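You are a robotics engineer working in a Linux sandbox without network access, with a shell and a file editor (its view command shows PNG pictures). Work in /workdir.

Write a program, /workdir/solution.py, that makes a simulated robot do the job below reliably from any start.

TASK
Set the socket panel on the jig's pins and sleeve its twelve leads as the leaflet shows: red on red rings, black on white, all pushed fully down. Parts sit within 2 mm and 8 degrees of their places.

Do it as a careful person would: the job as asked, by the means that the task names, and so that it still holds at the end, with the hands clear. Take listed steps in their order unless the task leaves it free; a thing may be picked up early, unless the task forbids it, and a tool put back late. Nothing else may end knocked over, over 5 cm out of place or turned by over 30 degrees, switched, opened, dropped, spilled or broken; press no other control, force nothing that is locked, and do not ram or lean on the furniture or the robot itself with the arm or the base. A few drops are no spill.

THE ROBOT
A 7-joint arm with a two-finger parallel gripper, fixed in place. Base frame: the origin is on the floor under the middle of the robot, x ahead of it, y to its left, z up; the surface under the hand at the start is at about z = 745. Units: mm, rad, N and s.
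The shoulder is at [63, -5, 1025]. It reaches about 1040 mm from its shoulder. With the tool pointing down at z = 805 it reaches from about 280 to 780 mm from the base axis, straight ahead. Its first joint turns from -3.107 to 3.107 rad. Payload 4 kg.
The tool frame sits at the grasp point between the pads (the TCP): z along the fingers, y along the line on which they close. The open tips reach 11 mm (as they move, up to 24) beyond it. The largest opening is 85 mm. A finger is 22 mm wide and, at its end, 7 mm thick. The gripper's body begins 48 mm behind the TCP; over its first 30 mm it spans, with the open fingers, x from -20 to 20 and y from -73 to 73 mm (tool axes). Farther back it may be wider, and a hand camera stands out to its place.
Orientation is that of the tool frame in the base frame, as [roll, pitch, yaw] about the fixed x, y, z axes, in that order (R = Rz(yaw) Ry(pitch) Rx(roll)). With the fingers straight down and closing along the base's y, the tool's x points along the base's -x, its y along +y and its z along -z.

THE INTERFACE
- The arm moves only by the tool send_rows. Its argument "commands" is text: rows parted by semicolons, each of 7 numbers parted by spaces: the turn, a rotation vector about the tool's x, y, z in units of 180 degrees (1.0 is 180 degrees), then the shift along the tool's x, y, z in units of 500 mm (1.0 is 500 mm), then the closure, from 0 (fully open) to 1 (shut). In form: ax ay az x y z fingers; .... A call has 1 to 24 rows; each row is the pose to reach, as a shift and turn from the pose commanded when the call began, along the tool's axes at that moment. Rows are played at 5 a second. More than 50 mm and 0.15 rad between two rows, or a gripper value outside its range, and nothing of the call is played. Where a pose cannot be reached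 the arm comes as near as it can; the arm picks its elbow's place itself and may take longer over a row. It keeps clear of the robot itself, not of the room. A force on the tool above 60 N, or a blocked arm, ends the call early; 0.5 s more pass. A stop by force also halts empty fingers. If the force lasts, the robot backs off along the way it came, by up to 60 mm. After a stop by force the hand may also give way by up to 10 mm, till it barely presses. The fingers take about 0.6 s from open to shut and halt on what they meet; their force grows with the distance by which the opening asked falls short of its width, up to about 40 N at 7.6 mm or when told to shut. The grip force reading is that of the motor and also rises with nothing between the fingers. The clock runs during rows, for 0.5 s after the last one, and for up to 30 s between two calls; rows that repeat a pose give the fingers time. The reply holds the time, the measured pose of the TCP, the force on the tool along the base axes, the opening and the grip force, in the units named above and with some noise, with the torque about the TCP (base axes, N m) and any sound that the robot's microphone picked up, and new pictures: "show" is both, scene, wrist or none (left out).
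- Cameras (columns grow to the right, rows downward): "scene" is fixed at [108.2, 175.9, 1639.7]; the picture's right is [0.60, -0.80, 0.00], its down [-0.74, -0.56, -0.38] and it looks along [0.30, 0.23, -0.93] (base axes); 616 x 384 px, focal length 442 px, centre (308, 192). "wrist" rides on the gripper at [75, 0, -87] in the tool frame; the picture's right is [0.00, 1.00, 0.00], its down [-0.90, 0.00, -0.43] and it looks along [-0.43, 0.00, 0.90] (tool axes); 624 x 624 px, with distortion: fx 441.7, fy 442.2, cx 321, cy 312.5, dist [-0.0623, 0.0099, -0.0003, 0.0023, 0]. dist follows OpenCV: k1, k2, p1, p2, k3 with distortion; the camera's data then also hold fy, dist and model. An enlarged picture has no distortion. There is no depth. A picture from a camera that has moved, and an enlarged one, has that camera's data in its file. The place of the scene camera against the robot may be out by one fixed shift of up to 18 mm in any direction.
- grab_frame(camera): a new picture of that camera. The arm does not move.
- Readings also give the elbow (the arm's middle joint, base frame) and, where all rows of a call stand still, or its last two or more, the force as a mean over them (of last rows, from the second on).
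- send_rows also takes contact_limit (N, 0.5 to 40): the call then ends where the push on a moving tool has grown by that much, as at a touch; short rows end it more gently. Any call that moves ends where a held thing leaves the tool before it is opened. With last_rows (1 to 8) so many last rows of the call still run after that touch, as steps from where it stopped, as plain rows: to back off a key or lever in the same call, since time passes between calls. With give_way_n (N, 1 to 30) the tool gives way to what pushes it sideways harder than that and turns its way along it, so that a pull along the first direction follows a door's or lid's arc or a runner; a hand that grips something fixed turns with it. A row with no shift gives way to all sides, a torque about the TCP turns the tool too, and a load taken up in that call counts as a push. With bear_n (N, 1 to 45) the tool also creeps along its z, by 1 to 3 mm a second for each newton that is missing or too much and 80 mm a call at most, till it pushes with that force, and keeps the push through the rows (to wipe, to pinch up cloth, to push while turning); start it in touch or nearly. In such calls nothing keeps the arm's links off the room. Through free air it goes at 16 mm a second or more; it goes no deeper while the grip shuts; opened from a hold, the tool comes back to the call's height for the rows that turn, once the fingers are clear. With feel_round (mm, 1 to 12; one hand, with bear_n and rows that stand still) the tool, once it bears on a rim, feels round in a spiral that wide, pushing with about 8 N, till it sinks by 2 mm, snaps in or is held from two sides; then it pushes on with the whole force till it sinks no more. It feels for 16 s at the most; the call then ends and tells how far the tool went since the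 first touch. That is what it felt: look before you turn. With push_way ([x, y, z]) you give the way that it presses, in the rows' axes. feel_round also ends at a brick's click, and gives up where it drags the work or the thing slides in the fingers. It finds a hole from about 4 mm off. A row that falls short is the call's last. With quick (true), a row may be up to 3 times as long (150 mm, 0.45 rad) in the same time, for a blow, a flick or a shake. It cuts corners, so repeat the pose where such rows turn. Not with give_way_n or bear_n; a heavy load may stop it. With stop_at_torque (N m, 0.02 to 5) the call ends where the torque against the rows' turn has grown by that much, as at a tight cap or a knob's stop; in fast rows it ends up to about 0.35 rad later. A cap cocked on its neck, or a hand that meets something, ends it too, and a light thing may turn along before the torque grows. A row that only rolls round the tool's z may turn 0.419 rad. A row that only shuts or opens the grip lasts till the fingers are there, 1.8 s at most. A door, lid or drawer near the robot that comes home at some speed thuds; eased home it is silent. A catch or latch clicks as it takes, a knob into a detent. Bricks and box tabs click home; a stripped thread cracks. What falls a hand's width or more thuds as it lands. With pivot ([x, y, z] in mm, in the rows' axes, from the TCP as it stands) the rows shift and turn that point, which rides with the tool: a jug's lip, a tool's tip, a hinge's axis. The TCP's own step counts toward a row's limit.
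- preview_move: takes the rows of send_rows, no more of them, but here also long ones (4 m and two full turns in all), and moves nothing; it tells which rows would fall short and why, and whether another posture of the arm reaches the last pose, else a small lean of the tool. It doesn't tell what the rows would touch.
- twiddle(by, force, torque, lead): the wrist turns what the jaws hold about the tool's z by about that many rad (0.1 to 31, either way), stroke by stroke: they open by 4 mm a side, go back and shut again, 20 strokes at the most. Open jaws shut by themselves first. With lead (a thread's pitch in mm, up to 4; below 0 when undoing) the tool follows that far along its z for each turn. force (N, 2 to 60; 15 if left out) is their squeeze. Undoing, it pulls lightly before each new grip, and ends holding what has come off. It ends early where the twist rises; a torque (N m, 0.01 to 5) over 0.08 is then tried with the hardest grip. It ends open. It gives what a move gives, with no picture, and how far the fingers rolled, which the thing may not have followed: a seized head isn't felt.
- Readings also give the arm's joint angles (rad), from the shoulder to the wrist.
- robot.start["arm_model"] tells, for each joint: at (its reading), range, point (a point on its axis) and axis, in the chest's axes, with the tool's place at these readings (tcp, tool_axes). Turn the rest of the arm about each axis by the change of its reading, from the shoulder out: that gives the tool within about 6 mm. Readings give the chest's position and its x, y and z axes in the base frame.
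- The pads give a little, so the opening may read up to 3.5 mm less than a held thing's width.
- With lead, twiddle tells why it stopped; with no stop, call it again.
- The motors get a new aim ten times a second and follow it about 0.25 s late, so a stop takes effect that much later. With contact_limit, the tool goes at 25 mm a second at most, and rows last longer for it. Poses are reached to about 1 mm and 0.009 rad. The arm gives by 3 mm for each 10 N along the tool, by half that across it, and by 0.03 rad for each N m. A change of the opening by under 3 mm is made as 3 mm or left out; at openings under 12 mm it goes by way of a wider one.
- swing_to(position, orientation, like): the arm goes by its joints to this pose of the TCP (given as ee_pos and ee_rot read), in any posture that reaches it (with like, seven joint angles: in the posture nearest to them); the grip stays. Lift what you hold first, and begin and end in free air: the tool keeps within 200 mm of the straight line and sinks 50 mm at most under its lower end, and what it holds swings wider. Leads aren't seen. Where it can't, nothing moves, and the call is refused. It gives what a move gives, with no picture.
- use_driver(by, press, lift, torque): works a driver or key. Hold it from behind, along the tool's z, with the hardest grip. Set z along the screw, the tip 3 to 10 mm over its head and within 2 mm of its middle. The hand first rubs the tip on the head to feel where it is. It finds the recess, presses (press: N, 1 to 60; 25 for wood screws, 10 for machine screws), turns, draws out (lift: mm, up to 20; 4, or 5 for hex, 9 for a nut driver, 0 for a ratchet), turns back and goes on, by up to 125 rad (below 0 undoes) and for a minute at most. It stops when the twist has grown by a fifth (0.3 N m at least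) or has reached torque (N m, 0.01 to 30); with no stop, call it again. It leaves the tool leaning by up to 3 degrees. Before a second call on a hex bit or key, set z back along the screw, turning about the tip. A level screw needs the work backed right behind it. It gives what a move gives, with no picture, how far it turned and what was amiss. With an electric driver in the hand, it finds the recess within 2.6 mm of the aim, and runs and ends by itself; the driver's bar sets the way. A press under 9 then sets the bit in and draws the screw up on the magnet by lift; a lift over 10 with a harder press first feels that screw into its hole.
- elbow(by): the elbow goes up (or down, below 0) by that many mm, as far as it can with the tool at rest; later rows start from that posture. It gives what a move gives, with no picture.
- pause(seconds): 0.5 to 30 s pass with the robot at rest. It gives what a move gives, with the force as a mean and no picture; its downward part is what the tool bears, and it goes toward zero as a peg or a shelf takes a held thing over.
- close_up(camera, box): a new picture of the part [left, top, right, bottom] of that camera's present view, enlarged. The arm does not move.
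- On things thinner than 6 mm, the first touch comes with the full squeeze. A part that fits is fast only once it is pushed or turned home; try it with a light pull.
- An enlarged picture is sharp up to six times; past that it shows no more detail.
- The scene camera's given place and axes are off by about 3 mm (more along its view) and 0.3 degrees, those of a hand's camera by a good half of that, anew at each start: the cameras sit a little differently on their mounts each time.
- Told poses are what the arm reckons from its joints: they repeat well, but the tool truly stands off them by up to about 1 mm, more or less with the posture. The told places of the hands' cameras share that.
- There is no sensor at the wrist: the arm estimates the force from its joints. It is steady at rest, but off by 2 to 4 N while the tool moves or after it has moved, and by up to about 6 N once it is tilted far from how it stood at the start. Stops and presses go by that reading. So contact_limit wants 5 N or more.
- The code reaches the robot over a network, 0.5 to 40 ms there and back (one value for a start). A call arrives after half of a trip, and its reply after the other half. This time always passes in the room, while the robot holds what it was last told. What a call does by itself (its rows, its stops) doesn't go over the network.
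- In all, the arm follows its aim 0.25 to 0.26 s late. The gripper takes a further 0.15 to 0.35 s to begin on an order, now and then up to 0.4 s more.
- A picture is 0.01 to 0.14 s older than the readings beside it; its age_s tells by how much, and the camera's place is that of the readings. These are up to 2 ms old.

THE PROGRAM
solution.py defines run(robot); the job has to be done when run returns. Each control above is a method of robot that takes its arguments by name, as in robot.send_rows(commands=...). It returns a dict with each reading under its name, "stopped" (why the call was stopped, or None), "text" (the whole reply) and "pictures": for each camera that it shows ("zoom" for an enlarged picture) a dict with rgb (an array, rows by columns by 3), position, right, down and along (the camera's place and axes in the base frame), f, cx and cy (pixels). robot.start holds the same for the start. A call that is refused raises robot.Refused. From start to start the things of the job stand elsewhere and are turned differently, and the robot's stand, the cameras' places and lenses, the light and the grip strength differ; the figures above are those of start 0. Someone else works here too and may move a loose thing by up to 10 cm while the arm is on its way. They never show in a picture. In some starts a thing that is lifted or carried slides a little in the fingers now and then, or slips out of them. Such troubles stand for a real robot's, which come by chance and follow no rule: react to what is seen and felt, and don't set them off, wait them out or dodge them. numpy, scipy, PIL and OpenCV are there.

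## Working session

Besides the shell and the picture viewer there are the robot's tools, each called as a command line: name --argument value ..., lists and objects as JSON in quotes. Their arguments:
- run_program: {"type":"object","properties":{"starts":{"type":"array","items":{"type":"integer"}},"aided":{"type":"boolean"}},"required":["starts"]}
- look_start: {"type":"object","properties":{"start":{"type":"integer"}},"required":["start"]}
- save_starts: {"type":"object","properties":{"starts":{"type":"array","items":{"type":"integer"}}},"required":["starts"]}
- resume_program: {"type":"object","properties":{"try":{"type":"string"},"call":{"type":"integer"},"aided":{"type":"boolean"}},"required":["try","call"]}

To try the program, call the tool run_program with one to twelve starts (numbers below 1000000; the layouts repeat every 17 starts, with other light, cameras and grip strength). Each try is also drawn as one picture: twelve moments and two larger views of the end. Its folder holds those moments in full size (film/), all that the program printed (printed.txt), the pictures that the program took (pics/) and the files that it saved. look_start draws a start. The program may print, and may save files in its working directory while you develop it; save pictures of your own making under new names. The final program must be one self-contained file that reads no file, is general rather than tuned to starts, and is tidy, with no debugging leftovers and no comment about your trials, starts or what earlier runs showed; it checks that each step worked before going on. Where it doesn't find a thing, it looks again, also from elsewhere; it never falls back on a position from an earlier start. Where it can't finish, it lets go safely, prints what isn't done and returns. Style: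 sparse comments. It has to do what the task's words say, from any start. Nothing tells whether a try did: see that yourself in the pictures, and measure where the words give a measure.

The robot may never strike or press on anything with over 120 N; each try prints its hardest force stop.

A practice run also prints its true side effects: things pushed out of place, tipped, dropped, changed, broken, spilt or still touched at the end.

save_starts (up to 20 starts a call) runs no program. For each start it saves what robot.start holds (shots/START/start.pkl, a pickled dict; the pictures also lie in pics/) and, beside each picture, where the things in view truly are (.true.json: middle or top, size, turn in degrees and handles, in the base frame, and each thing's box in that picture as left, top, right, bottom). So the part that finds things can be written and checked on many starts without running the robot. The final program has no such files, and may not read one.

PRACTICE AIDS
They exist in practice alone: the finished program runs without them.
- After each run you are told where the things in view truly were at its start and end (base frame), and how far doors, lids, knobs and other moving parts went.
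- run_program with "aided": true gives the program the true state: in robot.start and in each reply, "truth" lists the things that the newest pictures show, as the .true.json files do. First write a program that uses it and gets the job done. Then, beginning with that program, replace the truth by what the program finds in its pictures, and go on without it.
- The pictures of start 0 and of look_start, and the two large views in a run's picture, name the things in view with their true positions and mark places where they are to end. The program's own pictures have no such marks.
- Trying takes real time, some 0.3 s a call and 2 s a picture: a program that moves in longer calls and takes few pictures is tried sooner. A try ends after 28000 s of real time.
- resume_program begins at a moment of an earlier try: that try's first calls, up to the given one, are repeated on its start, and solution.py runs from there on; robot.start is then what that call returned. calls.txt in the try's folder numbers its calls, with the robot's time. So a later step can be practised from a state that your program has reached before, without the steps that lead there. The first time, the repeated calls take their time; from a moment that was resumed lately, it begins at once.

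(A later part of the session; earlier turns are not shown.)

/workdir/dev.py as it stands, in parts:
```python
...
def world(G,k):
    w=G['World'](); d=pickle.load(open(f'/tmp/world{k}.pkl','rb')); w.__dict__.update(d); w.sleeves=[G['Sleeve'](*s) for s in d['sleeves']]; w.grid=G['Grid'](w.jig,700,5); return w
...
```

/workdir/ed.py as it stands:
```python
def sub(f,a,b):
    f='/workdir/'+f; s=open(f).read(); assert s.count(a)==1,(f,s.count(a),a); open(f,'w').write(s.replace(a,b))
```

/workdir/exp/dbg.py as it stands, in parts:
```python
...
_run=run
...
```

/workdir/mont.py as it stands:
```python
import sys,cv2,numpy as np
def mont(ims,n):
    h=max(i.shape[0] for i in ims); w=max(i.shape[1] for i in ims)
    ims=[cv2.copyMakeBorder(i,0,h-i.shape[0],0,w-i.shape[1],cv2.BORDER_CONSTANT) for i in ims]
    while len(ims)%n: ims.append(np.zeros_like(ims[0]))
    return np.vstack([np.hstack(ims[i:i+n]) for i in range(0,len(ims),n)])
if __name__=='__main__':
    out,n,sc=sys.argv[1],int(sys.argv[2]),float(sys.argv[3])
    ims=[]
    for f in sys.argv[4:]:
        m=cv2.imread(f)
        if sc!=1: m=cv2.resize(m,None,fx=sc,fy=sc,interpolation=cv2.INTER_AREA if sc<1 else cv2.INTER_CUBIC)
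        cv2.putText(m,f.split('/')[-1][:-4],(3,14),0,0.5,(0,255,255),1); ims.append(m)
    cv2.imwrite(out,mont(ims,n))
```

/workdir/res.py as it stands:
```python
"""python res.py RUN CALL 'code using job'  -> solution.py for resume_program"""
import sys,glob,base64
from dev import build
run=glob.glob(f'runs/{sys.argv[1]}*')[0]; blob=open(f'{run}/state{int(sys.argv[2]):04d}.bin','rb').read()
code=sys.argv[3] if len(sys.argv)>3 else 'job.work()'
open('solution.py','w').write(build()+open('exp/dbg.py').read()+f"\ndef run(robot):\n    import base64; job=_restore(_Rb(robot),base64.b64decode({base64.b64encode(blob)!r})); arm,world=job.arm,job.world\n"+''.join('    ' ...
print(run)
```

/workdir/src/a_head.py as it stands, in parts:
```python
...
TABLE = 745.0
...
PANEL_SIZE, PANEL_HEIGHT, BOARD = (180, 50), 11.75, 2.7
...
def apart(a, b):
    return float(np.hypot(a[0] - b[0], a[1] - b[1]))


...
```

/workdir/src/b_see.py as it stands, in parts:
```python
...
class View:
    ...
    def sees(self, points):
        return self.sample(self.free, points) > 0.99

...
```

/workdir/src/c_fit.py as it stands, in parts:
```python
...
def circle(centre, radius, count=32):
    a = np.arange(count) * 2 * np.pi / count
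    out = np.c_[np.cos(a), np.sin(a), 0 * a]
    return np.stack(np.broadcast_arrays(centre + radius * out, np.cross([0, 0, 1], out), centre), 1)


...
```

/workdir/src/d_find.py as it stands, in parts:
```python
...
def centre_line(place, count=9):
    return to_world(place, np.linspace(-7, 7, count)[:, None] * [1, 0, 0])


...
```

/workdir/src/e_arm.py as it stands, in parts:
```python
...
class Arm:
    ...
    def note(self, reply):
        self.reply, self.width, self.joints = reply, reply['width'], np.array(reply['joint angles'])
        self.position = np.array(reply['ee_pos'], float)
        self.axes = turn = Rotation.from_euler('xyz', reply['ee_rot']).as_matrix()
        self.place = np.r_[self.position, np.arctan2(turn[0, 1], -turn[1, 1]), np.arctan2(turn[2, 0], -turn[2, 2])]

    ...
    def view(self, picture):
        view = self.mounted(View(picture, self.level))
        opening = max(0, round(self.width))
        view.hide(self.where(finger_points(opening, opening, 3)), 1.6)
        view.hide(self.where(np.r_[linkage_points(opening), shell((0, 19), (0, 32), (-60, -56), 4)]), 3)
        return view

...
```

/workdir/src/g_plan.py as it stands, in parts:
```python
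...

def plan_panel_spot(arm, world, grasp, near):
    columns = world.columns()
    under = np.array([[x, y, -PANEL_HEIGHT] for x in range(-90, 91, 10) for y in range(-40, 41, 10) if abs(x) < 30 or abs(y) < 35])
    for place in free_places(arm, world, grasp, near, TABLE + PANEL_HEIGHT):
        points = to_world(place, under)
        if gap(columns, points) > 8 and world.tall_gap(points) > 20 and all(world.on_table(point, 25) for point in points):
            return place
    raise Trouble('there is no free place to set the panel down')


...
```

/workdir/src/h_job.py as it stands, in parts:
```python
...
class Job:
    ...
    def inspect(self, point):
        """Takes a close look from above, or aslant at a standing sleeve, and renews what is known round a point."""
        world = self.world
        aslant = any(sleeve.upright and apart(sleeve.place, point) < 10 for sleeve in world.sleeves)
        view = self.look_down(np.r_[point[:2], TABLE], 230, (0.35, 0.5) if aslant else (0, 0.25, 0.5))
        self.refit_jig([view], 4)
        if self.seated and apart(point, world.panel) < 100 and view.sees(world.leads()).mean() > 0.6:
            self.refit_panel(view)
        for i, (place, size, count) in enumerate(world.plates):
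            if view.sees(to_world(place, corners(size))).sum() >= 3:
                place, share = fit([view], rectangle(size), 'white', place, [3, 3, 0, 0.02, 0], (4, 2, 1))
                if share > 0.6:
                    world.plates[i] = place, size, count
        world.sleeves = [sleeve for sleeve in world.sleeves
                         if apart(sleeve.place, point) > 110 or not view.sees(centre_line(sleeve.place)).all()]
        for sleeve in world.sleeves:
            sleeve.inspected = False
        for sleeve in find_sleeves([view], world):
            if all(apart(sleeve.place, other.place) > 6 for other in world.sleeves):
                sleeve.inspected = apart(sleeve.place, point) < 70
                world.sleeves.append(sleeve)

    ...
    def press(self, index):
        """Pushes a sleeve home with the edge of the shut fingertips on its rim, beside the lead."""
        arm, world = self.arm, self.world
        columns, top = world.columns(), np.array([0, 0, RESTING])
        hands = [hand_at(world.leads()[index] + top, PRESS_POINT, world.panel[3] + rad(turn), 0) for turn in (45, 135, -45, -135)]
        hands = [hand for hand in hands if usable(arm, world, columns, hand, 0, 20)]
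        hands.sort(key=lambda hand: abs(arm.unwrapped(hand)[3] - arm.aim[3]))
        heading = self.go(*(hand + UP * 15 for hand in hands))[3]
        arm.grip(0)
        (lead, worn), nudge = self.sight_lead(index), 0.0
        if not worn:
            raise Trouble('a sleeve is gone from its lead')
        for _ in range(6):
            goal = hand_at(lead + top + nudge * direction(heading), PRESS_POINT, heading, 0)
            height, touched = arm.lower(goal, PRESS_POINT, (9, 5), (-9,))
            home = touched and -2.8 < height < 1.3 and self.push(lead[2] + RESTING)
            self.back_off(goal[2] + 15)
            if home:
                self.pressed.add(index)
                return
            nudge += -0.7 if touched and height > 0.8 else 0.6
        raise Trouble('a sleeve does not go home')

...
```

resume_program --try "071_start429" --call 191

```text
start 429: the program ran to its end; ended at 293 s after 26 calls; force stops 0; side effects: sl sleeve is still touched; picture: runs/074_start429/film.png
truly, at the start (base frame, mm): twelve-up socket panel middle [450.0, 243.0, 763.0], turned -46.0 degrees; long black sleeve middle [109.0, 552.0, 749.0], turned 39.0 degrees; long black sleeve middle [243.0, 736.0, 749.0], turned 6.0 degrees; long black sleeve middle [191.0, 658.0, 748.0], turned -18.0 degrees; long black sleeve middle [348.0, 404.0, 749.0], turned 174.0 degrees; long black sleeve middle [175.0, 688.0, 749.0], turned -51.0 degrees; long black sleeve middle [149.0, 559.0, 749.0], turned -8.0 degrees; long black sleeve middle [239.0, 547.0, 759.0], turned -98.0 degrees; long black sleeve middle [379.0, 608.0, 749.0], turned 110.0 degrees; long red sleeve middle [372.0, 373.0, 749.0], turned 45.0 degrees; long red sleeve middle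 [457.0, 523.0, 749.0], turned 21.0 degrees; long red sleeve middle [411.0, 554.0, 748.0], turned -126.0 degrees
truly, at the end (base frame, mm): twelve-up socket panel middle [425.0, 447.0, 780.0], turned -45.0 degrees; long black sleeve middle [109.0, 552.0, 749.0], turned 39.0 degrees; long black sleeve middle [243.0, 736.0, 749.0], turned 6.0 degrees; long black sleeve middle [191.0, 658.0, 748.0], turned -18.0 degrees; long black sleeve middle [348.0, 404.0, 749.0], turned 174.0 degrees; long black sleeve middle [175.0, 688.0, 749.0], turned -51.0 degrees; long black sleeve middle [149.0, 559.0, 749.0], turned -8.0 degrees; long black sleeve middle [239.0, 547.0, 759.0], turned -98.0 degrees; long black sleeve middle [379.0, 608.0, 749.0], turned 110.0 degrees; long red sleeve middle [442.0, 409.0, 795.0], turned -1.0 degrees; long red sleeve middle [443.0, 446.0, 786.0], turned -45.0 degrees; long red sleeve middle [388.0, 501.0, 786.0], turned -140.0 degrees; long red sleeve middle [388.0, 465.0, 783.0], turned -44.0 degrees; leaflet middle [542.0, 650.0, 878.0], turned -42.0 degrees
start [458.1, 409.7, 796.4] [3.142, 0.005, 3.14] [4.3, -1.7, 4.8] snap 0.77 [-1.9 -0.5  0.3] [ 0.002  0.    -0.   ]
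0 [458.0, 409.7, 796.5] [-3.14, 0.005, 3.14] [5.8, 0.1, -1.6] None 0.77 [-1.8 -0.6  0.3] [ 0.002  0.    -0.   ]
1 [457.3, 410.1, 802.1] [3.142, 0.005, 3.14] [4.5, 0.6, -0.9] pop 0.78 [-1.7 -0.5  0.4] [0.002 0.001 0.009]
2 [457.3, 410.7, 806.7] [3.14, 0.0, -3.141] [6.2, 0.8, -0.1] None 0.82 [-1.8 -0.7  1.4] [0.002 0.001 0.043]
3 [456.8, 409.9, 809.4] [3.141, 0.005, 3.141] [4.6, 1.1, -0.3] None 0.8 [-1.8 -0.7  1.6] [0.002 0.001 0.048]
4 [456.6, 409.8, 813.7] [3.141, 0.003, 3.141] [4.1, -0.5, -0.3] None 0.82 [-2.  -0.7  2.4] [0.002 0.001 0.083]
5 [456.6, 410.7, 817.6] [3.141, 0.003, 3.141] [3.2, -1.2, -0.2] None 0.84 [-1.8 -0.6  1.6] [0.002 0.001 0.054]
6 [455.4, 411.2, 821.8] [-3.141, 0.002, -3.14] [2.6, -1.4, -0.3] None 0.84 [-1.9 -0.6  3.2] [ 0.002 -0.     0.119]
7 [455.8, 411.0, 826.6] [3.14, 0.002, -3.141] [2.8, -0.7, -0.1] None 0.86 [-1.7 -0.7  1.7] [ 0.002 -0.     0.054]
```

```bash
cd /workdir; python - <<'E'
from ed import sub
sub('src/h_job.py',"""            if home:
                self.pressed.add""","""            if home and 'pop' not in arm.reply['text']:
                self.pressed.add""")
E
python res.py 072_start429 182 'arm.note(robot.start); world.sleeved={1,4,6,9}; job.pressed={1,4}; builtins.print("RES",robot.start["text"][:600])
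arm.aim=np.r_[455.5,410.6,792.3,np.pi,0]; arm.aim_axes=tool_axes(arm.aim); arm.opening=0
job.back_off(832); job.press(6); job.press(9); job.check_leads(); builtins.print("RES",world.panel,job.pressed)' && tail -5 solution.py | cut -c1-150
```

```text
runs/072_start429
def run(robot):
    import base64; job=_restore(_Rb(robot),base64.b64decode(b'eJztnQl8G9Wdx+XbSRpsUzuxHWM7cRxf8REfsR0fGt+HfN9XYuuyJVuWZB12EhoaCsQxiEKXoVwfWrpQWo6Fth/g
    arm.note(robot.start); world.sleeved={1,4,6,9}; job.pressed={1,4}; builtins.print("RES",robot.start["text"][:600])
    arm.aim=np.r_[455.5,410.6,792.3,np.pi,0]; arm.aim_axes=tool_axes(arm.aim); arm.opening=0
    job.back_off(832); job.press(6); job.press(9); job.check_leads(); builtins.print("RES",world.panel,job.pressed)
```

resume_program --try "071_start429" --call 191

```text
start 429: the program ran to its end; ended at 321 s after 25 calls; force stops 0; side effects: none; picture: runs/075_start429/film.png
truly, at the start (base frame, mm): twelve-up socket panel middle [450.0, 243.0, 763.0], turned -46.0 degrees; long black sleeve middle [109.0, 552.0, 749.0], turned 39.0 degrees; long black sleeve middle [243.0, 736.0, 749.0], turned 6.0 degrees; long black sleeve middle [191.0, 658.0, 748.0], turned -18.0 degrees; long black sleeve middle [348.0, 404.0, 749.0], turned 174.0 degrees; long black sleeve middle [175.0, 688.0, 749.0], turned -51.0 degrees; long black sleeve middle [149.0, 559.0, 749.0], turned -8.0 degrees; long black sleeve middle [239.0, 547.0, 759.0], turned -98.0 degrees; long black sleeve middle [379.0, 608.0, 749.0], turned 110.0 degrees; long red sleeve middle [372.0, 373.0, 749.0], turned 45.0 degrees; long red sleeve middle [457.0, 523.0, 749.0], turned 21.0 degrees; long red sleeve middle [411.0,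 554.0, 748.0], turned -126.0 degrees
truly, at the end (base frame, mm): 
RES time: 286.3
ee_pos: [458.1, 409.7, 796.4]
ee_rot: [3.142, 0.005, 3.14]
force: [4.3, -1.7, 4.8]
moment: [-0.09, 0.27, 0.14]
width: 0.0
grip_force: 20.9
joint angles: [0.709, 0.878, -0.169, 1.353, 0.169, 0.923, 2.22]
elbow: [309.1, 206.0, 1294.1]
joints allow a turn about the tool's z of: [6.109, -1.396]
chest position: [-0.0, -0.2, 1024.9]
chest axes: [[1.0, 0.0, 0.0], [0.0, 1.0, 0.0001], [0.0, -0.0001, 1.0]]
heard: snap
RES [425.82 447.74 772.87   5.5    0.  ] {1, 4, 6, 9}
```

```bash
cd /workdir; cat runs/075_start429/trace.txt | cut -c1-200
```

```text
  BACK tip -0.3 side -2.6 F [4.3, -1.7, 4.8]
[289s #183] press 6
   fit1 ring 0.98 [425.27, 447.22, 773.06, 5.5, 0.0] moved [-0.08, 0.03, 0.17, 0.0, 0.0]
   TIPPED 0.001 0.001 0.98
 lower -> h 0.06 True off -1.08 -0.65 w 0.0
 [296s #189] push 794.16
   HEARD ['heard: snap'] snap
   push -> True w 0.0
   BACK tip 19.4 side -1.9 F [2.6, -2.3, 15.8]
[300s #192] press 9
   fit2 ring 0.98 [425.6, 447.43, 772.89, 5.5, 0.0] moved [0.05, -0.01, -0.17, 0.0, 0.0]
   TIPPED -0.000 0.000 0.98
 lower -> h 0.26 True off 0.35 -0.05 w 0.0
 [307s #198] push 793.99
   HEARD ['heard: snap'] snap
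   push -> True w 0.0
   BACK tip 19.6 side -1.2 F [-5.0, -9.0, 33.5]
[314s #203] check_leads
   fit3 ring 1.00 [425.82, 447.74, 772.87, 5.5, 0.0] moved [-0.0, 0.0, -0.02, -0.0, 0.0]
   TIPPED 0.001 0.002 0.99
  check_leads -> [1, 4, 6, 9] [1, 4, 6, 9]
```

```bash
cd /workdir; cat > exp/rest.txt <<'E'
arm.note(robot.start); arm.aim,arm.aim_axes=arm.place,arm.axes; arm.opening=round(arm.width)
globals()['Job']=lambda r,J=Job: job
import builtins; _J=type(job); G=globals()
def J(r): G['Job']=_J; return job
G['Job']=J; _run(job.robot)
E
python res.py 072_start429 213 "$(cat exp/rest.txt)" && echo ok
```

```text
runs/072_start429
ok
```

resume_program --try "071_start429" --call 214

```text
start 429: the program ran to its end; ended at 2478 s after 1309 calls; force stops 0; side effects: none; picture: runs/076_start429/film.png
truly, at the start (base frame, mm): twelve-up socket panel middle [450.0, 243.0, 763.0], turned -46.0 degrees; long black sleeve middle [109.0, 552.0, 749.0], turned 39.0 degrees; long black sleeve middle [243.0, 736.0, 749.0], turned 6.0 degrees; long black sleeve middle [191.0, 658.0, 748.0], turned -18.0 degrees; long black sleeve middle [348.0, 404.0, 749.0], turned 174.0 degrees; long black sleeve middle [175.0, 688.0, 749.0], turned -51.0 degrees; long black sleeve middle [149.0, 559.0, 749.0], turned -8.0 degrees; long black sleeve middle [239.0, 547.0, 759.0], turned -98.0 degrees; long black sleeve middle [379.0, 608.0, 749.0], turned 110.0 degrees; long red sleeve middle [372.0, 373.0, 749.0], turned 45.0 degrees; long red sleeve middle [457.0, 523.0, 749.0], turned 21.0 degrees; long red sleeve middle [411.0, 554.0, 748.0], turned -126.0 degrees
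truly, at the end (base frame, mm): 
Trouble: the panel is not seen level on its pins.
Trouble: the panel could not be seated.
Trouble: the panel could not be seated.
```

resume_program --try "071_start429" --call 312

```text
start 429: the program ran to its end; ended at 1141 s after 410 calls; force stops 0; side effects: none; picture: runs/077_start429/film.png
truly, at the start (base frame, mm): twelve-up socket panel middle [450.0, 243.0, 763.0], turned -46.0 degrees; long black sleeve middle [109.0, 552.0, 749.0], turned 39.0 degrees; long black sleeve middle [243.0, 736.0, 749.0], turned 6.0 degrees; long black sleeve middle [191.0, 658.0, 748.0], turned -18.0 degrees; long black sleeve middle [348.0, 404.0, 749.0], turned 174.0 degrees; long black sleeve middle [175.0, 688.0, 749.0], turned -51.0 degrees; long black sleeve middle [149.0, 559.0, 749.0], turned -8.0 degrees; long black sleeve middle [239.0, 547.0, 759.0], turned -98.0 degrees; long black sleeve middle [379.0, 608.0, 749.0], turned 110.0 degrees; long red sleeve middle [372.0, 373.0, 749.0], turned 45.0 degrees; long red sleeve middle [457.0, 523.0, 749.0], turned 21.0 degrees; long red sleeve middle [411.0, 554.0, 748.0], turned -126.0 degrees
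truly, at the end (base frame, mm): 
Trouble: the panel is not seen level on its pins.
```

```bash
cd /workdir; cut -c1-190 runs/076_start429/trace.txt | sed -n 1,75p; grep -c take_panel runs/076_start429/trace.txt; echo ======; cut -c1-190 runs/077_start429/trace.txt | sed -n 1,70p; tail -3 runs/076_start429/trace.txt runs/077_start429/trace.txt
```

```text
[315s #213] stand_clear
[316s #214] check_leads
   fit1 ring 0.47 [421.59, 448.97, 774.64, 5.49, 0.0] moved [-0.61, -0.47, 1.64, 0.0, 0.0]
   TIPPED -0.000 -0.215 0.98
Trouble: the panel is not seen level on its pins.
[322s #218] stand_clear
[324s #219] survey
[336s #229] search_panel
 [348s #232] inspect [421.78, 448.44, 778.4, 5.5, -0.0, -0.21]
    fit2 white 0.26 [425.01, 446.48, 770.0, 5.51, 0.0] moved [0.37, -0.12, 0.0, 0.0, 0.0]
[350s #235] take_panel G(turn0 t0 a0 s0 o64 m5.0)
 [359s #239] sight_panel [421.78, 448.44, 778.4, 5.5, -0.0, -0.21]
    fit3 ring 0.99 [422.12, 448.46, 778.22, 5.5, 0.0, -0.22] moved [-0.0, -0.0, -0.01, -0.0, -0.0, -0.0]
   sight_panel -> [422.12, 448.46, 778.22, 5.5, 0.0, -0.22] w 64.4
 lower -> h 0.15 False off -0.20 0.27 w 64.4
  take_panel -> True w 48.9
[369s #245] lay_panel
 lower -> h 10.43 True off 0.58 0.97 w 48.9
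[381s #252] survey
[392s #262] search_panel
 [402s #265] inspect [358.64, 360.51, 760.53, 5.54, 0.0, 0.21]
    fit4 white 0.97 [425.73, 447.55, 770.0, 5.5, 0.0] moved [-0.54, 0.03, 0.0, 0.0, 0.0]
[406s #268] take_panel G(turn0 t0 a0 s0 o64 m5.0)
 [415s #272] sight_panel [358.64, 360.51, 760.53, 5.54, 0.0, 0.21]
    fit5 ring 0.99 [358.46, 360.72, 760.42, 5.54, 0.0, 0.21] moved [0.0, 0.0, -0.01, 0.0, 0.0, -0.0]
   sight_panel -> [358.46, 360.72, 760.42, 5.54, 0.0, 0.21] w 64.4
 lower -> h 0.57 False off 0.45 0.24 w 64.4
  take_panel -> True w 48.9
[426s #278] lay_panel
 lower -> h 5.64 True off -1.02 0.80 w 48.9
[438s #285] survey
[449s #295] search_panel
 [458s #298] inspect [365.07, 367.56, 761.37, 5.54, 0.0, 0.26]
    fit6 white 0.98 [425.92, 447.67, 770.0, 5.5, 0.0] moved [-0.32, 0.14, 0.0, 0.0, 0.0]
[462s #301] take_panel G(turn0 t0 a0 s0 o64 m5.0)
   q [1.47, 0.84, 1.0, 1.73, -0.81, 1.05, -0.92] planned [0.88, 0.65, -0.0, 1.7, -0.0, 0.79, -1.62]
 [472s #305] sight_panel [365.07, 367.56, 761.37, 5.54, 0.0, 0.26]
    fit7 ring 0.99 [364.69, 367.37, 761.36, 5.54, -0.0, 0.26] moved [0.0, 0.0, -0.01, 0.0, -0.0, -0.0]
   sight_panel -> [364.69, 367.37, 761.36, 5.54, -0.0, 0.26] w 64.4
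 lower -> h -0.68 False off -0.16 -0.14 w 64.4
  take_panel -> True w 48.4
[482s #311] lay_panel
 lower -> h 3.93 True off -0.21 0.76 w 48.4
[496s #319] survey
[507s #329] search_panel
 [517s #332] inspect [365.92, 367.23, 761.35, 5.54, 0.0, 0.26]
    fit8 white 0.98 [425.44, 448.09, 770.0, 5.5, 0.0] moved [0.08, 0.53, 0.0, 0.0, 0.0]
[521s #335] take_panel G(turn0 t0 a0 s0 o64 m5.0)
   q [1.52, 0.9, 1.12, 1.73, -0.9, 1.11, -0.85] planned [0.88, 0.65, -0.0, 1.7, 0.0, 0.79, -1.62]
 [530s #339] sight_panel [365.92, 367.23, 761.35, 5.54, 0.0, 0.26]
    fit9 ring 0.99 [365.78, 367.38, 761.2, 5.54, -0.0, 0.26] moved [0.0, 0.0, -0.01, 0.0, -0.0, 0.0]
   sight_panel -> [365.78, 367.38, 761.2, 5.54, -0.0, 0.26] w 64.0
 lower -> h 0.43 False off -0.30 -0.20 w 64.0
  take_panel -> True w 48.4
[540s #345] lay_panel
   q [1.5, 0.92, 1.09, 1.74, -0.92, 1.08, -0.84] planned [0.88, 0.67, -0.0, 1.71, 0.0, 0.76, -1.62]
 lower -> h 4.98 True off 0.07 0.77 w 48.4
[554s #352] survey
   q [1.07, 0.42, 1.01, 1.45, -0.48, 1.14, 0.38] planned [0.41, 0.31, -0.0, 1.43, 0.0, 1.05, -0.0]
[564s #362] search_panel
 [573s #365] inspect [366.19, 368.38, 761.28, 5.54, 0.0, 0.26]
    fit10 white 1.00 [425.64, 447.36, 770.0, 5.5, 0.0] moved [-0.4, 0.09, 0.0, 0.0, 0.0]
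[578s #368] take_panel G(turn0 t0 a0 s0 o64 m5.0)
   q [1.52, 0.91, 1.12, 1.72, -0.9, 1.13, -0.86] planned [0.88, 0.65, -0.0, 1.7, 0.0, 0.8, -1.62]
 [587s #372] sight_panel [366.19, 368.38, 761.28, 5.54, 0.0, 0.26]
    fit11 ring 0.99 [366.28, 368.23, 761.15, 5.54, 0.0, 0.26] moved [0.0, 0.0, -0.01, 0.0, -0.0, 0.0]
   sight_panel -> [366.28, 368.23, 761.15, 5.54, 0.0, 0.26] w 64.0
 lower -> h 0.26 False off -0.81 -0.38 w 64.0
  take_panel -> True w 48.4
[597s #378] lay_panel
   q [1.52, 0.93, 1.11, 1.74, -0.93, 1.1, -0.83] planned [0.88, 0.67, -0.0, 1.71, 0.0, 0.76, -1.62]
 lower -> h 4.86 True off 0.37 1.02 w 48.4
[610s #385] survey
   q [1.07, 0.41, 1.01, 1.46, -0.48, 1.13, 0.38] planned [0.4, 0.31, -0.0, 1.43, -0.0, 1.05, 0.0]
[621s #395] search_panel
56
======
[496s #213] stand_clear
[497s #214] check_leads
   fit1 ring 0.08 [424.89, 444.92, 772.95, 5.5, 0.0] moved [0.07, -0.38, -0.06, -0.0, 0.0]
   TIPPED -0.053 -0.027 0.12
Trouble: the panel is not seen level on its pins.
[499s #217] stand_clear
[500s #218] survey
[512s #228] search_panel
 [523s #231] inspect [405.8, 372.33, 770.57, 0.47, 0.18, 0.04]
    q [0.75, 0.42, -0.09, 2.13, 0.19, 0.15, -0.17] planned [1.45, 0.57, 0.87, 2.14, -1.29, 0.47, 1.22]
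    fit2 white 0.79 [425.95, 447.59, 770.0, 5.5, 0.0] moved [-0.19, 0.32, 0.0, 0.0, 0.0]
[527s #234] take_panel G(turn0 t0 a0 s0 o64 m5.0)
 [532s #237] sight_panel [405.8, 372.33, 770.57, 0.47, 0.18, 0.04]
    fit3 ring 0.98 [405.7, 372.53, 770.89, 0.47, 0.18, 0.04] moved [-0.0, -0.0, -0.02, -0.0, 0.0, 0.0]
   sight_panel -> [405.7, 372.53, 770.89, 0.47, 0.18, 0.04] w 64.0
 lower -> h -0.69 False off -0.24 -0.23 w 64.0
  take_panel -> True w 50.0
[542s #243] lay_panel
 lower -> h 11.45 True off -0.29 -0.00 w 50.0
[555s #250] survey
[565s #260] inspect [426.08, 447.53, 770.0, 5.5, 0.0]
   fit4 white 0.86 [425.71, 447.51, 770.0, 5.5, 0.0] moved [-0.36, -0.02, 0.0, 0.0, 0.0]
  fit5 white 0.88 [425.29, 447.23, 770.42, 5.5, 0.0] moved [-0.42, -0.28, 0.42, -0.0, 0.0]
[584s #267] take_panel G(turn0 t0 a0 s0 o64 m5.0)
 [588s #270] sight_panel [387.78, 327.15, 756.75, 5.94, 0.0, 0.0]
    fit6 ring 0.99 [387.57, 327.06, 756.87, 5.94, 0.0, 0.0] moved [0.0, 0.0, -0.01, -0.0, -0.0, -0.0]
   sight_panel -> [387.57, 327.06, 756.87, 5.94, 0.0, 0.0] w 64.0
 lower -> h -0.40 False off -0.13 0.05 w 64.0
  take_panel -> True w 50.0
[598s #276] set_panel G(turn0 t0 a0 s0 o64 m5.0) [425.29, 447.23, 773.12, 5.5, 0.0]
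 [600s #278] sight_panel [425.29, 447.23, 797.12, 5.5, 0.0]
    fit7 ring 0.97 [425.4, 448.17, 797.24, 5.51, 0.01, 0.0] moved [-0.0, -0.0, -0.01, 0.0, -0.0, 0.0]
   sight_panel -> [425.4, 448.17, 797.24, 5.51, 0.01, 0.0] w 50.0
 lower -> h -0.08 True off 0.05 0.43 w 50.0
 [606s #283] sight_panel [425.63, 447.5, 773.04, 5.5, 0.0]
    fit8 ring 0.98 [425.66, 447.52, 773.05, 5.5, 0.0, 0.0] moved [-0.0, 0.0, -0.01, 0.0, -0.0, -0.0]
   sight_panel -> [425.66, 447.52, 773.05, 5.5, 0.0, 0.0] w 50.0
 [610s #286] sight_panel [425.29, 447.23, 773.12, 5.5, 0.0]
    fit9 ring 0.99 [425.94, 447.51, 772.8, 5.5, 0.0, 0.0] moved [-0.0, -0.0, -0.02, 0.0, 0.0, 0.0]
   sight_panel -> [425.94, 447.51, 772.8, 5.5, 0.0, 0.0] w 64.0
  set_panel -> True w 64.0
[610s #287] check_leads
   fit10 ring 0.99 [425.7, 447.64, 772.73, 5.5, 0.0] moved [-0.02, 0.02, -0.07, -0.0, 0.0]
   TIPPED 0.002 0.003 0.99
  check_leads -> [1, 4, 6, 9] [1, 4, 6, 9]
[620s #292] inspect [425.71, 447.51, 770.0, 5.5, 0.0]
   fit11 white 0.40 [425.58, 446.96, 770.0, 5.5, 0.0] moved [-0.13, -0.56, 0.0, -0.0, 0.0]
   fit12 ring 0.99 [425.92, 447.7, 773.06, 5.5, 0.0] moved [-0.01, 0.0, 0.33, 0.0, 0.0]
   TIPPED 0.000 0.004 0.99
[624s #295] take_sleeve black[378.6, 609.1, 748.5, 0.3] G(turn180 t-30 a6.5 s0 o16.0 m4.5)
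 [634s #299] sight black[378.6, 609.1, 748.5, 0.3]
    fit13 black 0.92 [379.25, 608.56, 748.5, 0.34, 0.0] moved [0.0, 0.01, 0.0, -0.0, 0.0]
   sight -> [379.25, 608.56, 748.5, 0.34, 0.0] w 16.0
 lower -> h -0.18 True off 0.01 0.06 w 16.0
  take_sleeve -> True w 7.1
[647s #308] mount 0 black
 [654s #311] sight_held black
    fit14 img 1.00 [411.23, 461.62, 818.58, 2.36, 1.56] moved [0.08, 0.04, -0.02, 0.0, -0.01]
    fit15 img 0.00 [410.62, 462.1, 819.91, 2.36, 1.57] moved [0.0, 0.0, 0.0, 0.0, 0.0]
    fit16 img 0.89 [411.65, 461.23, 818.17, 2.36, 1.65] moved [-0.02, 0.18, 0.86, 0.0, 0.08]
    fit17 img 1.00 [411.33, 461.51, 818.87, 2.36, 1.57] moved [0.01, 0.11, 0.7, 0.0, -0.01]
   sight_held -> ([-4.54, 0.11, 28.7],1.06) w 7.1
   fit18 ring 0.98 [425.94, 447.63, 772.86, 5.5, 0.0] moved [-0.08, 0.1, -0.2, 0.0, 0.0]
   TIPPED -0.003 0.001 0.98
 lower -> h -5.63 False off -0.17 -0.57 w 7.1
   fit19 ring 1.00 [426.04, 447.95, 772.77, 5.5, 0.0] moved [-0.04, -0.0, -0.09, -0.0, 0.0]
   TIPPED 0.002 0.006 1.00
[665s #321] take_sleeve black[109.0, 551.7, 748.5, 2.9] G(turn180 t-30 a6.5 s0 o16.0 m4.5)
 [675s #325] sight black[109.0, 551.7, 748.5, 2.9]
    fit20 black 0.93 [108.85, 552.21, 748.5, 2.85, 0.0] moved [-0.0, -0.01, 0.0, 0.0, 0.0]tail: option used in invalid context -- 3
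```

```bash
cd /workdir; ls runs/076_start429/pics/*.png | xargs -n1 basename | head -24 | tr '\n' ' '; python mont.py exp/m.png 4 0.7 $(ls runs/076_start429/pics/*wrist.png | sort -t/ -k4 -n | sed -n '2,13p'); grep -n -e Trouble -e set_panel -e "check_leads ->" -e free_panel runs/076_start429/trace.txt | cut -c1-150; grep -c HEARD runs/076_start429/trace.txt runs/077_start429/trace.txt; grep "check_leads ->" runs/077_start429/trace.txt
```

```text
1000_wrist.png 1017_wrist.png 1020_wrist.png 1023_wrist.png 1026_wrist.png 1029_wrist.png 1035_wrist.png 1052_wrist.png 1055_wrist.png 1058_wrist.png 1061_wrist.png 1064_wrist.png 1069_wrist.png 1087_wrist.png 1090_wrist.png 1093_wrist.png 1096_wrist.png 1099_wrist.png 1104_wrist.png 1121_wrist.png 1124_wrist.png 1127_wrist.png 1130_wrist.png 1133_wrist.png 5:Trouble: the panel is not seen level on its pins.
150:Trouble: the panel could not be seated.
299:Trouble: the panel could not be seated.
414:[1950s #1177] set_panel G(turn0 t0 a0 s0 o64 m5.0) [425.51, 447.48, 773.12, 5.5, 0.0]
425:  set_panel -> True w 63.6
429:  check_leads -> [1, 4, 6, 9] [1, 4, 6, 9]
655:  check_leads -> [0, 1, 2, 3, 4, 5, 6, 7, 8, 9, 10, 11] [0, 1, 2, 3, 4, 5, 6, 7, 8, 9, 10, 11]
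runs/076_start429/trace.txt:8
runs/077_start429/trace.txt:8
  check_leads -> [1, 4, 6, 9] [1, 4, 6, 9]
  check_leads -> [0, 1, 2, 3, 4, 5, 6, 7, 8, 9, 10, 11] [0, 1, 2, 3, 4, 5, 6, 7, 8, 9, 10, 11]xargs: basename: terminated by signal 13
```

View /workdir/exp/m.png

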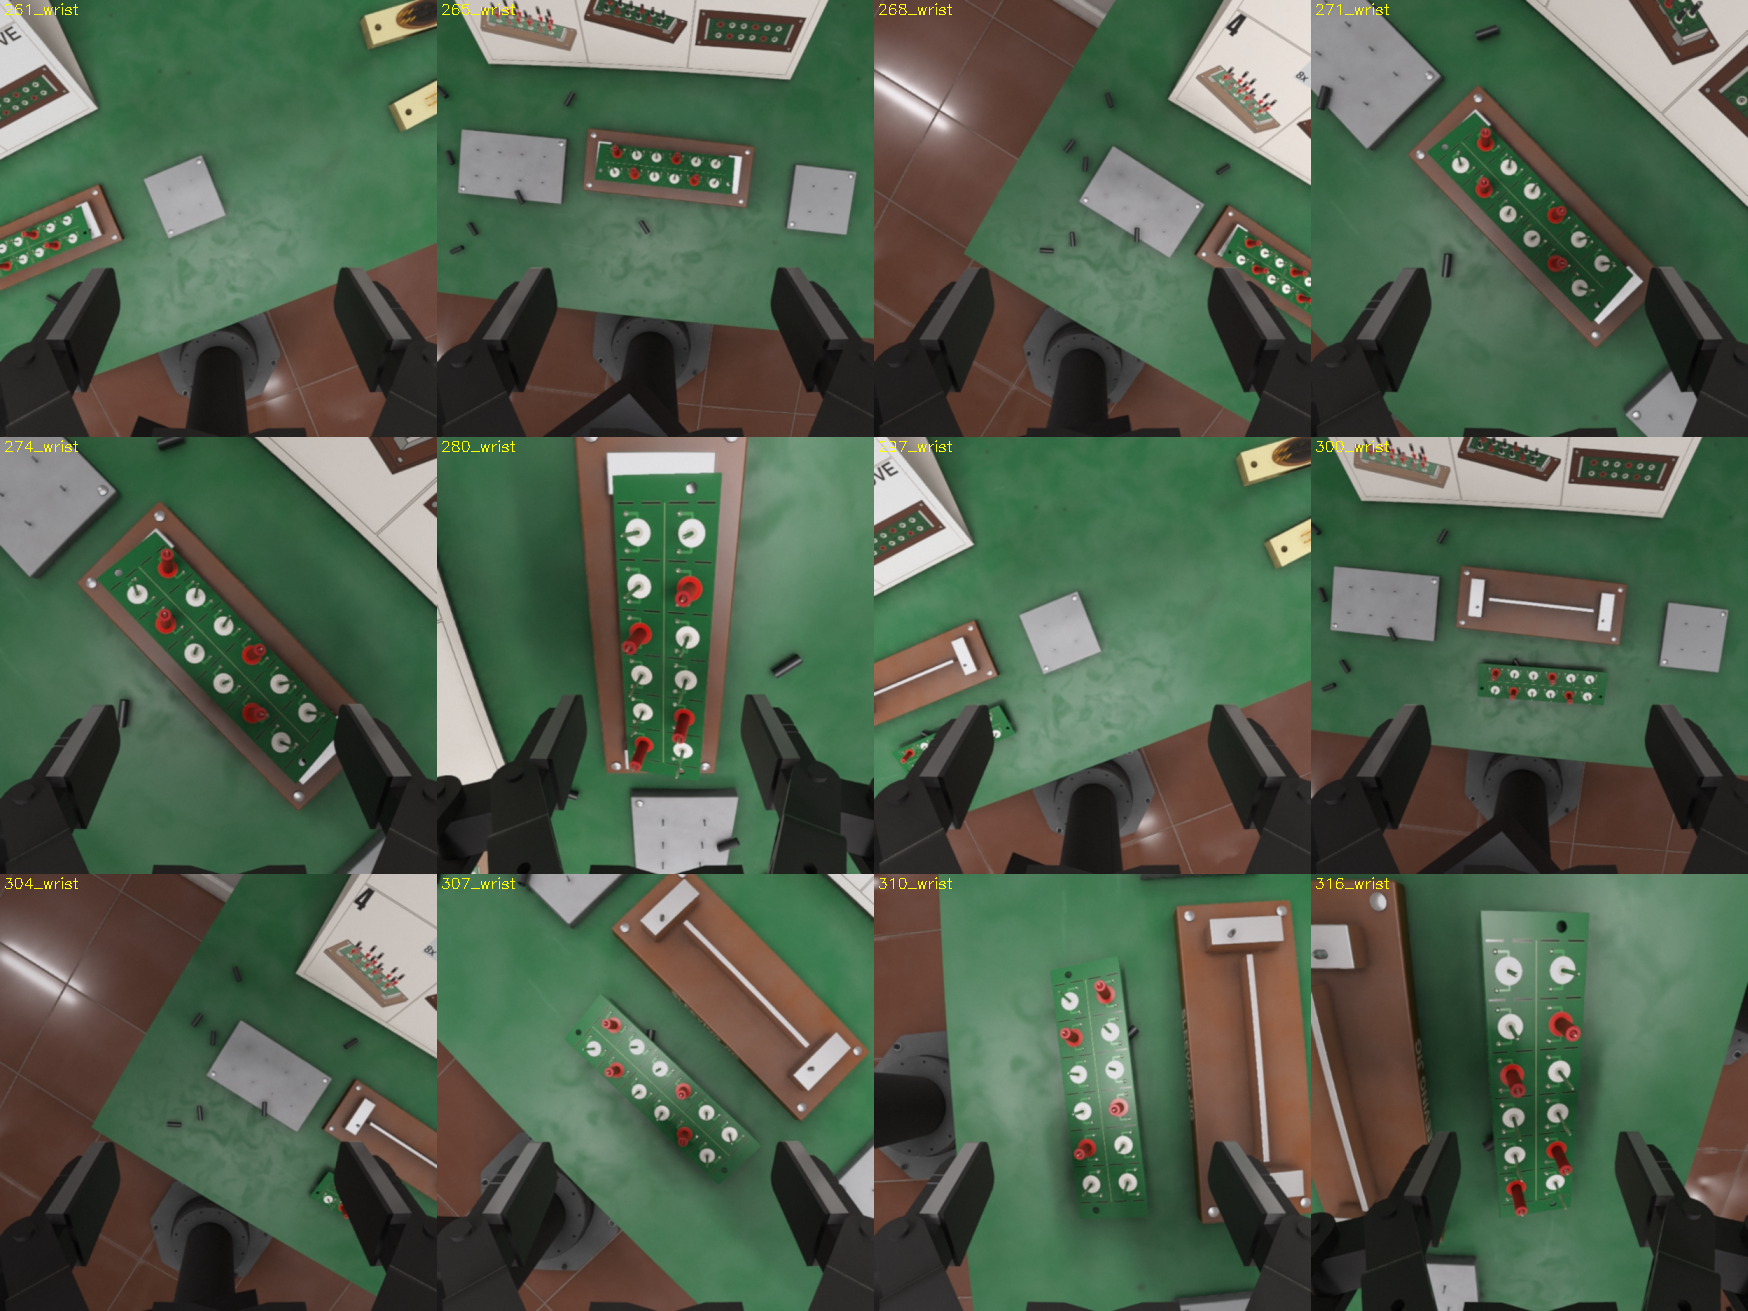

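```bash
cd /workdir; python - <<'E'
from ed import sub
sub('src/h_job.py',"""        world.sleeves = [sleeve for sleeve in world.sleeves
                         if apart(sleeve.place, point) > 110 or not view.sees(centre_line(sleeve.place)).all()]
""","""        around = np.r_[circle(np.zeros(3), 14, 8)[:, 0], np.zeros((1, 3))]
        world.sleeves = [sleeve for sleeve in world.sleeves
                         if apart(sleeve.place, point) > 110 or not view.sees(sleeve.place[:3] + around).all()]
""")
sub('src/g_plan.py',"""def plan_panel_spot(arm, world, grasp, near):
    columns = world.columns()
""","""def plan_panel_spot(arm, world, grasp, near):
    columns = world.columns()
    if near[2] > TABLE + PANEL_HEIGHT:  # it lay on something
        columns = np.r_[columns, [[*near[:2], near[3], *np.divide(PANEL_SIZE, 2), near[2]]]]
""")
E
python res.py 072_start429 213 "$(cat exp/rest.txt)" && echo ok; ls runs/076_start429/state02[5-7]*
```

```text
runs/072_start429
ok
runs/076_start429/state0252.bin
runs/076_start429/state0262.bin
runs/076_start429/state0268.bin
runs/076_start429/state0278.bin
```

resume_program --try "071_start429" --call 214

```text
start 429: the program ran to its end; ended at 988 s after 418 calls; force stops 0; side effects: none; picture: runs/078_start429/film.png
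truly, at the start (base frame, mm): twelve-up socket panel middle [450.0, 243.0, 763.0], turned -46.0 degrees; long black sleeve middle [109.0, 552.0, 749.0], turned 39.0 degrees; long black sleeve middle [243.0, 736.0, 749.0], turned 6.0 degrees; long black sleeve middle [191.0, 658.0, 748.0], turned -18.0 degrees; long black sleeve middle [348.0, 404.0, 749.0], turned 174.0 degrees; long black sleeve middle [175.0, 688.0, 749.0], turned -51.0 degrees; long black sleeve middle [149.0, 559.0, 749.0], turned -8.0 degrees; long black sleeve middle [239.0, 547.0, 759.0], turned -98.0 degrees; long black sleeve middle [379.0, 608.0, 749.0], turned 110.0 degrees; long red sleeve middle [372.0, 373.0, 749.0], turned 45.0 degrees; long red sleeve middle [457.0, 523.0, 749.0], turned 21.0 degrees; long red sleeve middle [411.0, 554.0, 748.0], turned -126.0 degrees
truly, at the end (base frame, mm): 
Trouble: the panel is not seen level on its pins.
```

resume_program --try "076_start429" --call 253

```text
start 429: the program ran to its end; ended at 1033 s after 412 calls; force stops 0; side effects: none; picture: runs/079_start429/film.png
truly, at the start (base frame, mm): twelve-up socket panel middle [450.0, 243.0, 763.0], turned -46.0 degrees; long black sleeve middle [109.0, 552.0, 749.0], turned 39.0 degrees; long black sleeve middle [243.0, 736.0, 749.0], turned 6.0 degrees; long black sleeve middle [191.0, 658.0, 748.0], turned -18.0 degrees; long black sleeve middle [348.0, 404.0, 749.0], turned 174.0 degrees; long black sleeve middle [175.0, 688.0, 749.0], turned -51.0 degrees; long black sleeve middle [149.0, 559.0, 749.0], turned -8.0 degrees; long black sleeve middle [239.0, 547.0, 759.0], turned -98.0 degrees; long black sleeve middle [379.0, 608.0,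 749.0], turned 110.0 degrees; long red sleeve middle [372.0, 373.0, 749.0], turned 45.0 degrees; long red sleeve middle [457.0, 523.0, 749.0], turned 21.0 degrees; long red sleeve middle [411.0, 554.0, 748.0], turned -126.0 degrees
truly, at the end (base frame, mm): 
Trouble: the panel is not seen level on its pins.
```

```bash
cd /workdir; for r in 078 079; do grep -e "] take_panel" -e "] set_panel" -e "set_panel ->" -e "check_leads ->" -e "] lay_panel" -e "inspect \[3" runs/${r}_start429/trace.txt | cut -c1-130; grep -c HEARD runs/${r}_start429/trace.txt; done; python meas.py runs/076_start429 runs/077_start429 runs/078_start429 runs/079_start429 runs/071_*; cat runs/07[5-9]_*/trace.txt | grep TIPPED | awk '$4>0.5{a=($2<0?-$2:$2);b=($3<0?-$3:$3); print a,b}' | sort -n | tail -5;  cat runs/07[5-9]_*/trace.txt | grep BACK | cut -c1-70 | sort -k3 -n | head -5
```

```text
[351s #235] take_panel G(turn0 t0 a0 s0 o64 m5.0)
[371s #245] lay_panel
[425s #271] take_panel G(turn0 t0 a0 s0 o64 m5.0)
[444s #281] set_panel G(turn0 t0 a0 s0 o64 m5.0) [425.72, 447.19, 773.14, 5.5, 0.0]
  set_panel -> True w 63.6
  check_leads -> [1, 4, 6, 9] [1, 4, 6, 9]
  check_leads -> [0, 1, 2, 3, 4, 5, 6, 7, 8, 9, 10, 11] [0, 1, 2, 3, 4, 5, 6, 7, 8, 9, 10, 11]
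8
 [417s #233] inspect [358.23, 360.68, 760.48, 5.54, 0.0, 0.21]
[421s #236] take_panel G(turn0 t0 a0 s0 o64 m5.0)
[441s #246] lay_panel
[488s #271] take_panel G(turn0 t0 a0 s0 o64 m5.0)
[503s #280] set_panel G(turn0 t0 a0 s0 o64 m5.0) [425.62, 447.46, 772.98, 5.5, 0.0]
  set_panel -> True w 64.0
  check_leads -> [1, 4, 6, 9] [1, 4, 6, 9]
  check_leads -> [0, 1, 2, 3, 4, 5, 6, 7, 8, 9, 10, 11] [0, 1, 2, 3, 4, 5, 6, 7, 8, 9, 10, 11]
8
076_start429 0.99 [19.6 19.8 19.5 19.8 20.1 18.9 19.8  nan 19.2 20.1 19.7 19.7] mean 19.66 panel [0.1 0.1] -0.0 deg 0.89
077_start429 1.00 [19.6 20.  19.5 19.8 20.1 18.9 20.6 19.2 19.5 20.1 19.6 19.5] mean 19.70 panel [ 0.1 -0. ] -0.0 deg 0.90
078_start429 1.00 [19.6 19.9 19.4 19.9 20.1 19.1 19.7  nan 19.6 20.2 19.5 19.6] mean 19.69 panel [0.3 0.3] 0.0 deg 0.93
079_start429 1.00 [19.9 20.  19.5 19.8 20.1 18.9 19.9 19.5 19.4 20.1 19.6 19.7] mean 19.70 panel [0.8 0. ] -0.0 deg 0.94
071_start412 0.97 [19.8 19.9 19.3 19.8 19.7 18.6 19.9  nan 19.4 19.9 19.4 19.3] mean 19.55 panel [ 0.1 -0. ] -0.1 deg 0.87
071_start413 1.00 [19.9 19.6 19.6 19.8 19.9 19.6 20.  19.3 19.7 20.1 19.9 19.8] mean 19.76 panel [-0.1  0. ] -0.1 deg 0.91
071_start414 1.00 [19.7 20.  19.8 19.9 20.  20.  20.1  nan  nan 20.   nan  nan] mean 19.95 panel [-0.1  0. ] -0.1 deg 0.57
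071_start415 0.99 [20.4 20.  19.3 19.6 19.5 19.1 20.2 19.9 19.3 19.8 19.4 19.5] mean 19.65 panel [ 0.9 -0.1] -0.1 deg 0.88
071_start416 1.00 [19.7 19.9 19.2 19.7 19.9 18.8 19.7  nan 19.7 20.  19.5 19.7] mean 19.62 panel [ 0. -0.] -0.0 deg 0.90
071_start429 0.09 [nan nan nan nan nan nan nan nan nan nan nan nan] mean nan panel [-1.   0.9] -0.3 deg 0.10
071_start430 1.00 [19.9 19.7 19.5 19.9 20.3 19.9 20.  19.4 19.4 20.3 19.9 20. ] mean 19.86 panel [-0.2  0.1] -0.0 deg 0.88
071_start431 0.98 [19.6 20.1 19.8 19.6 20.  20.3 20.2  nan  nan 20.   nan  nan] mean 19.95 panel [-0.  0.] -0.1 deg 0.57
071_start432 1.00 [20.2 20.  19.5 19.9 20.3 20.4 19.9 19.6 19.4 20.2 19.8 19.7] mean 19.90 panel [0.6 0.1] -0.0 deg 0.93
071_start433 1.00 [19.8 20.  19.7 19.8 19.8 18.7 19.9 18.9 19.6 19.9 19.5 19.3] mean 19.58 panel [0.  0.1] -0.1 deg 0.90
071_start434 0.99 [19.8 19.7 19.6 19.9 19.9 19.5 19.8  nan 19.6 20.  19.7 19.8] mean 19.73 panel [-0.1  0.6] 0.1 deg 0.90
071_start435 1.00 [19.6 20.  20.7 19.7 20.1 20.  20.2  nan  nan 20.   nan  nan] mean 20.05 panel [0.7 0.1] -0.1 deg 0.61
0.003 0.001
0.003 0.002
0.003 0.002
0.004 -0.000
0.004 0.003
  BACK tip -0.3 side -2.6 F [4.3, -1.7, 4.8]
   BACK tip 15.3 side -1.1 F [0.2, -2.7, 0.6]
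   BACK tip 19.4 side -1.9 F [2.6, -2.3, 15.8]
   BACK tip 19.5 side 0.1 F [-4.8, -8.7, 27.0]
   BACK tip 19.5 side 0.2 F [-8.4, -11.3, 36.5]/workdir/meas.py:32: RuntimeWarning: Mean of empty slice
  sh,hs,d,t,sj=measure(f); print(a[5:17],f'{sh:.2f}',hs,f'mean {np.nanmean(hs):.2f} panel',d,f'{t:.1f} deg {sj:.2f}')
```

```bash
cd /workdir && ls && mkdir -p keep/src_080 && cp src/*.py keep/src_080/ && wc -l src/*.py && ls runs | tail -5
```

```text
dev.py
ed.py
exp
geo.py
gstat.py
keep
kin.py
lay.py
lf.py
lib0.py
mc1.py
mc2.py
mcl.py
meas.py
mont.py
odd.sh
pics
res.py
runs
shots
solution.py
src
start0
t1.py
t10.py
t11.py
t12.py
t13.py
t14.py
t15.py
t16.py
t17.py
t18.py
t19.py
t2.py
t20.py
t21.py
t22.py
t23.py
t24.py
t25.py
t26.py
t27.py
t28.py
t29.py
t3.py
t30.py
t31.py
t4.py
t5.py
t6.py
t7.py
t8.py
t9.py
tr.sh
v
   92 src/a_head.py
  124 src/b_see.py
   92 src/c_fit.py
  206 src/d_find.py
  247 src/e_arm.py
  170 src/f_world.py
  293 src/g_plan.py
  654 src/h_job.py
 1878 total
075_start429
076_start429
077_start429
078_start429
079_start429
```

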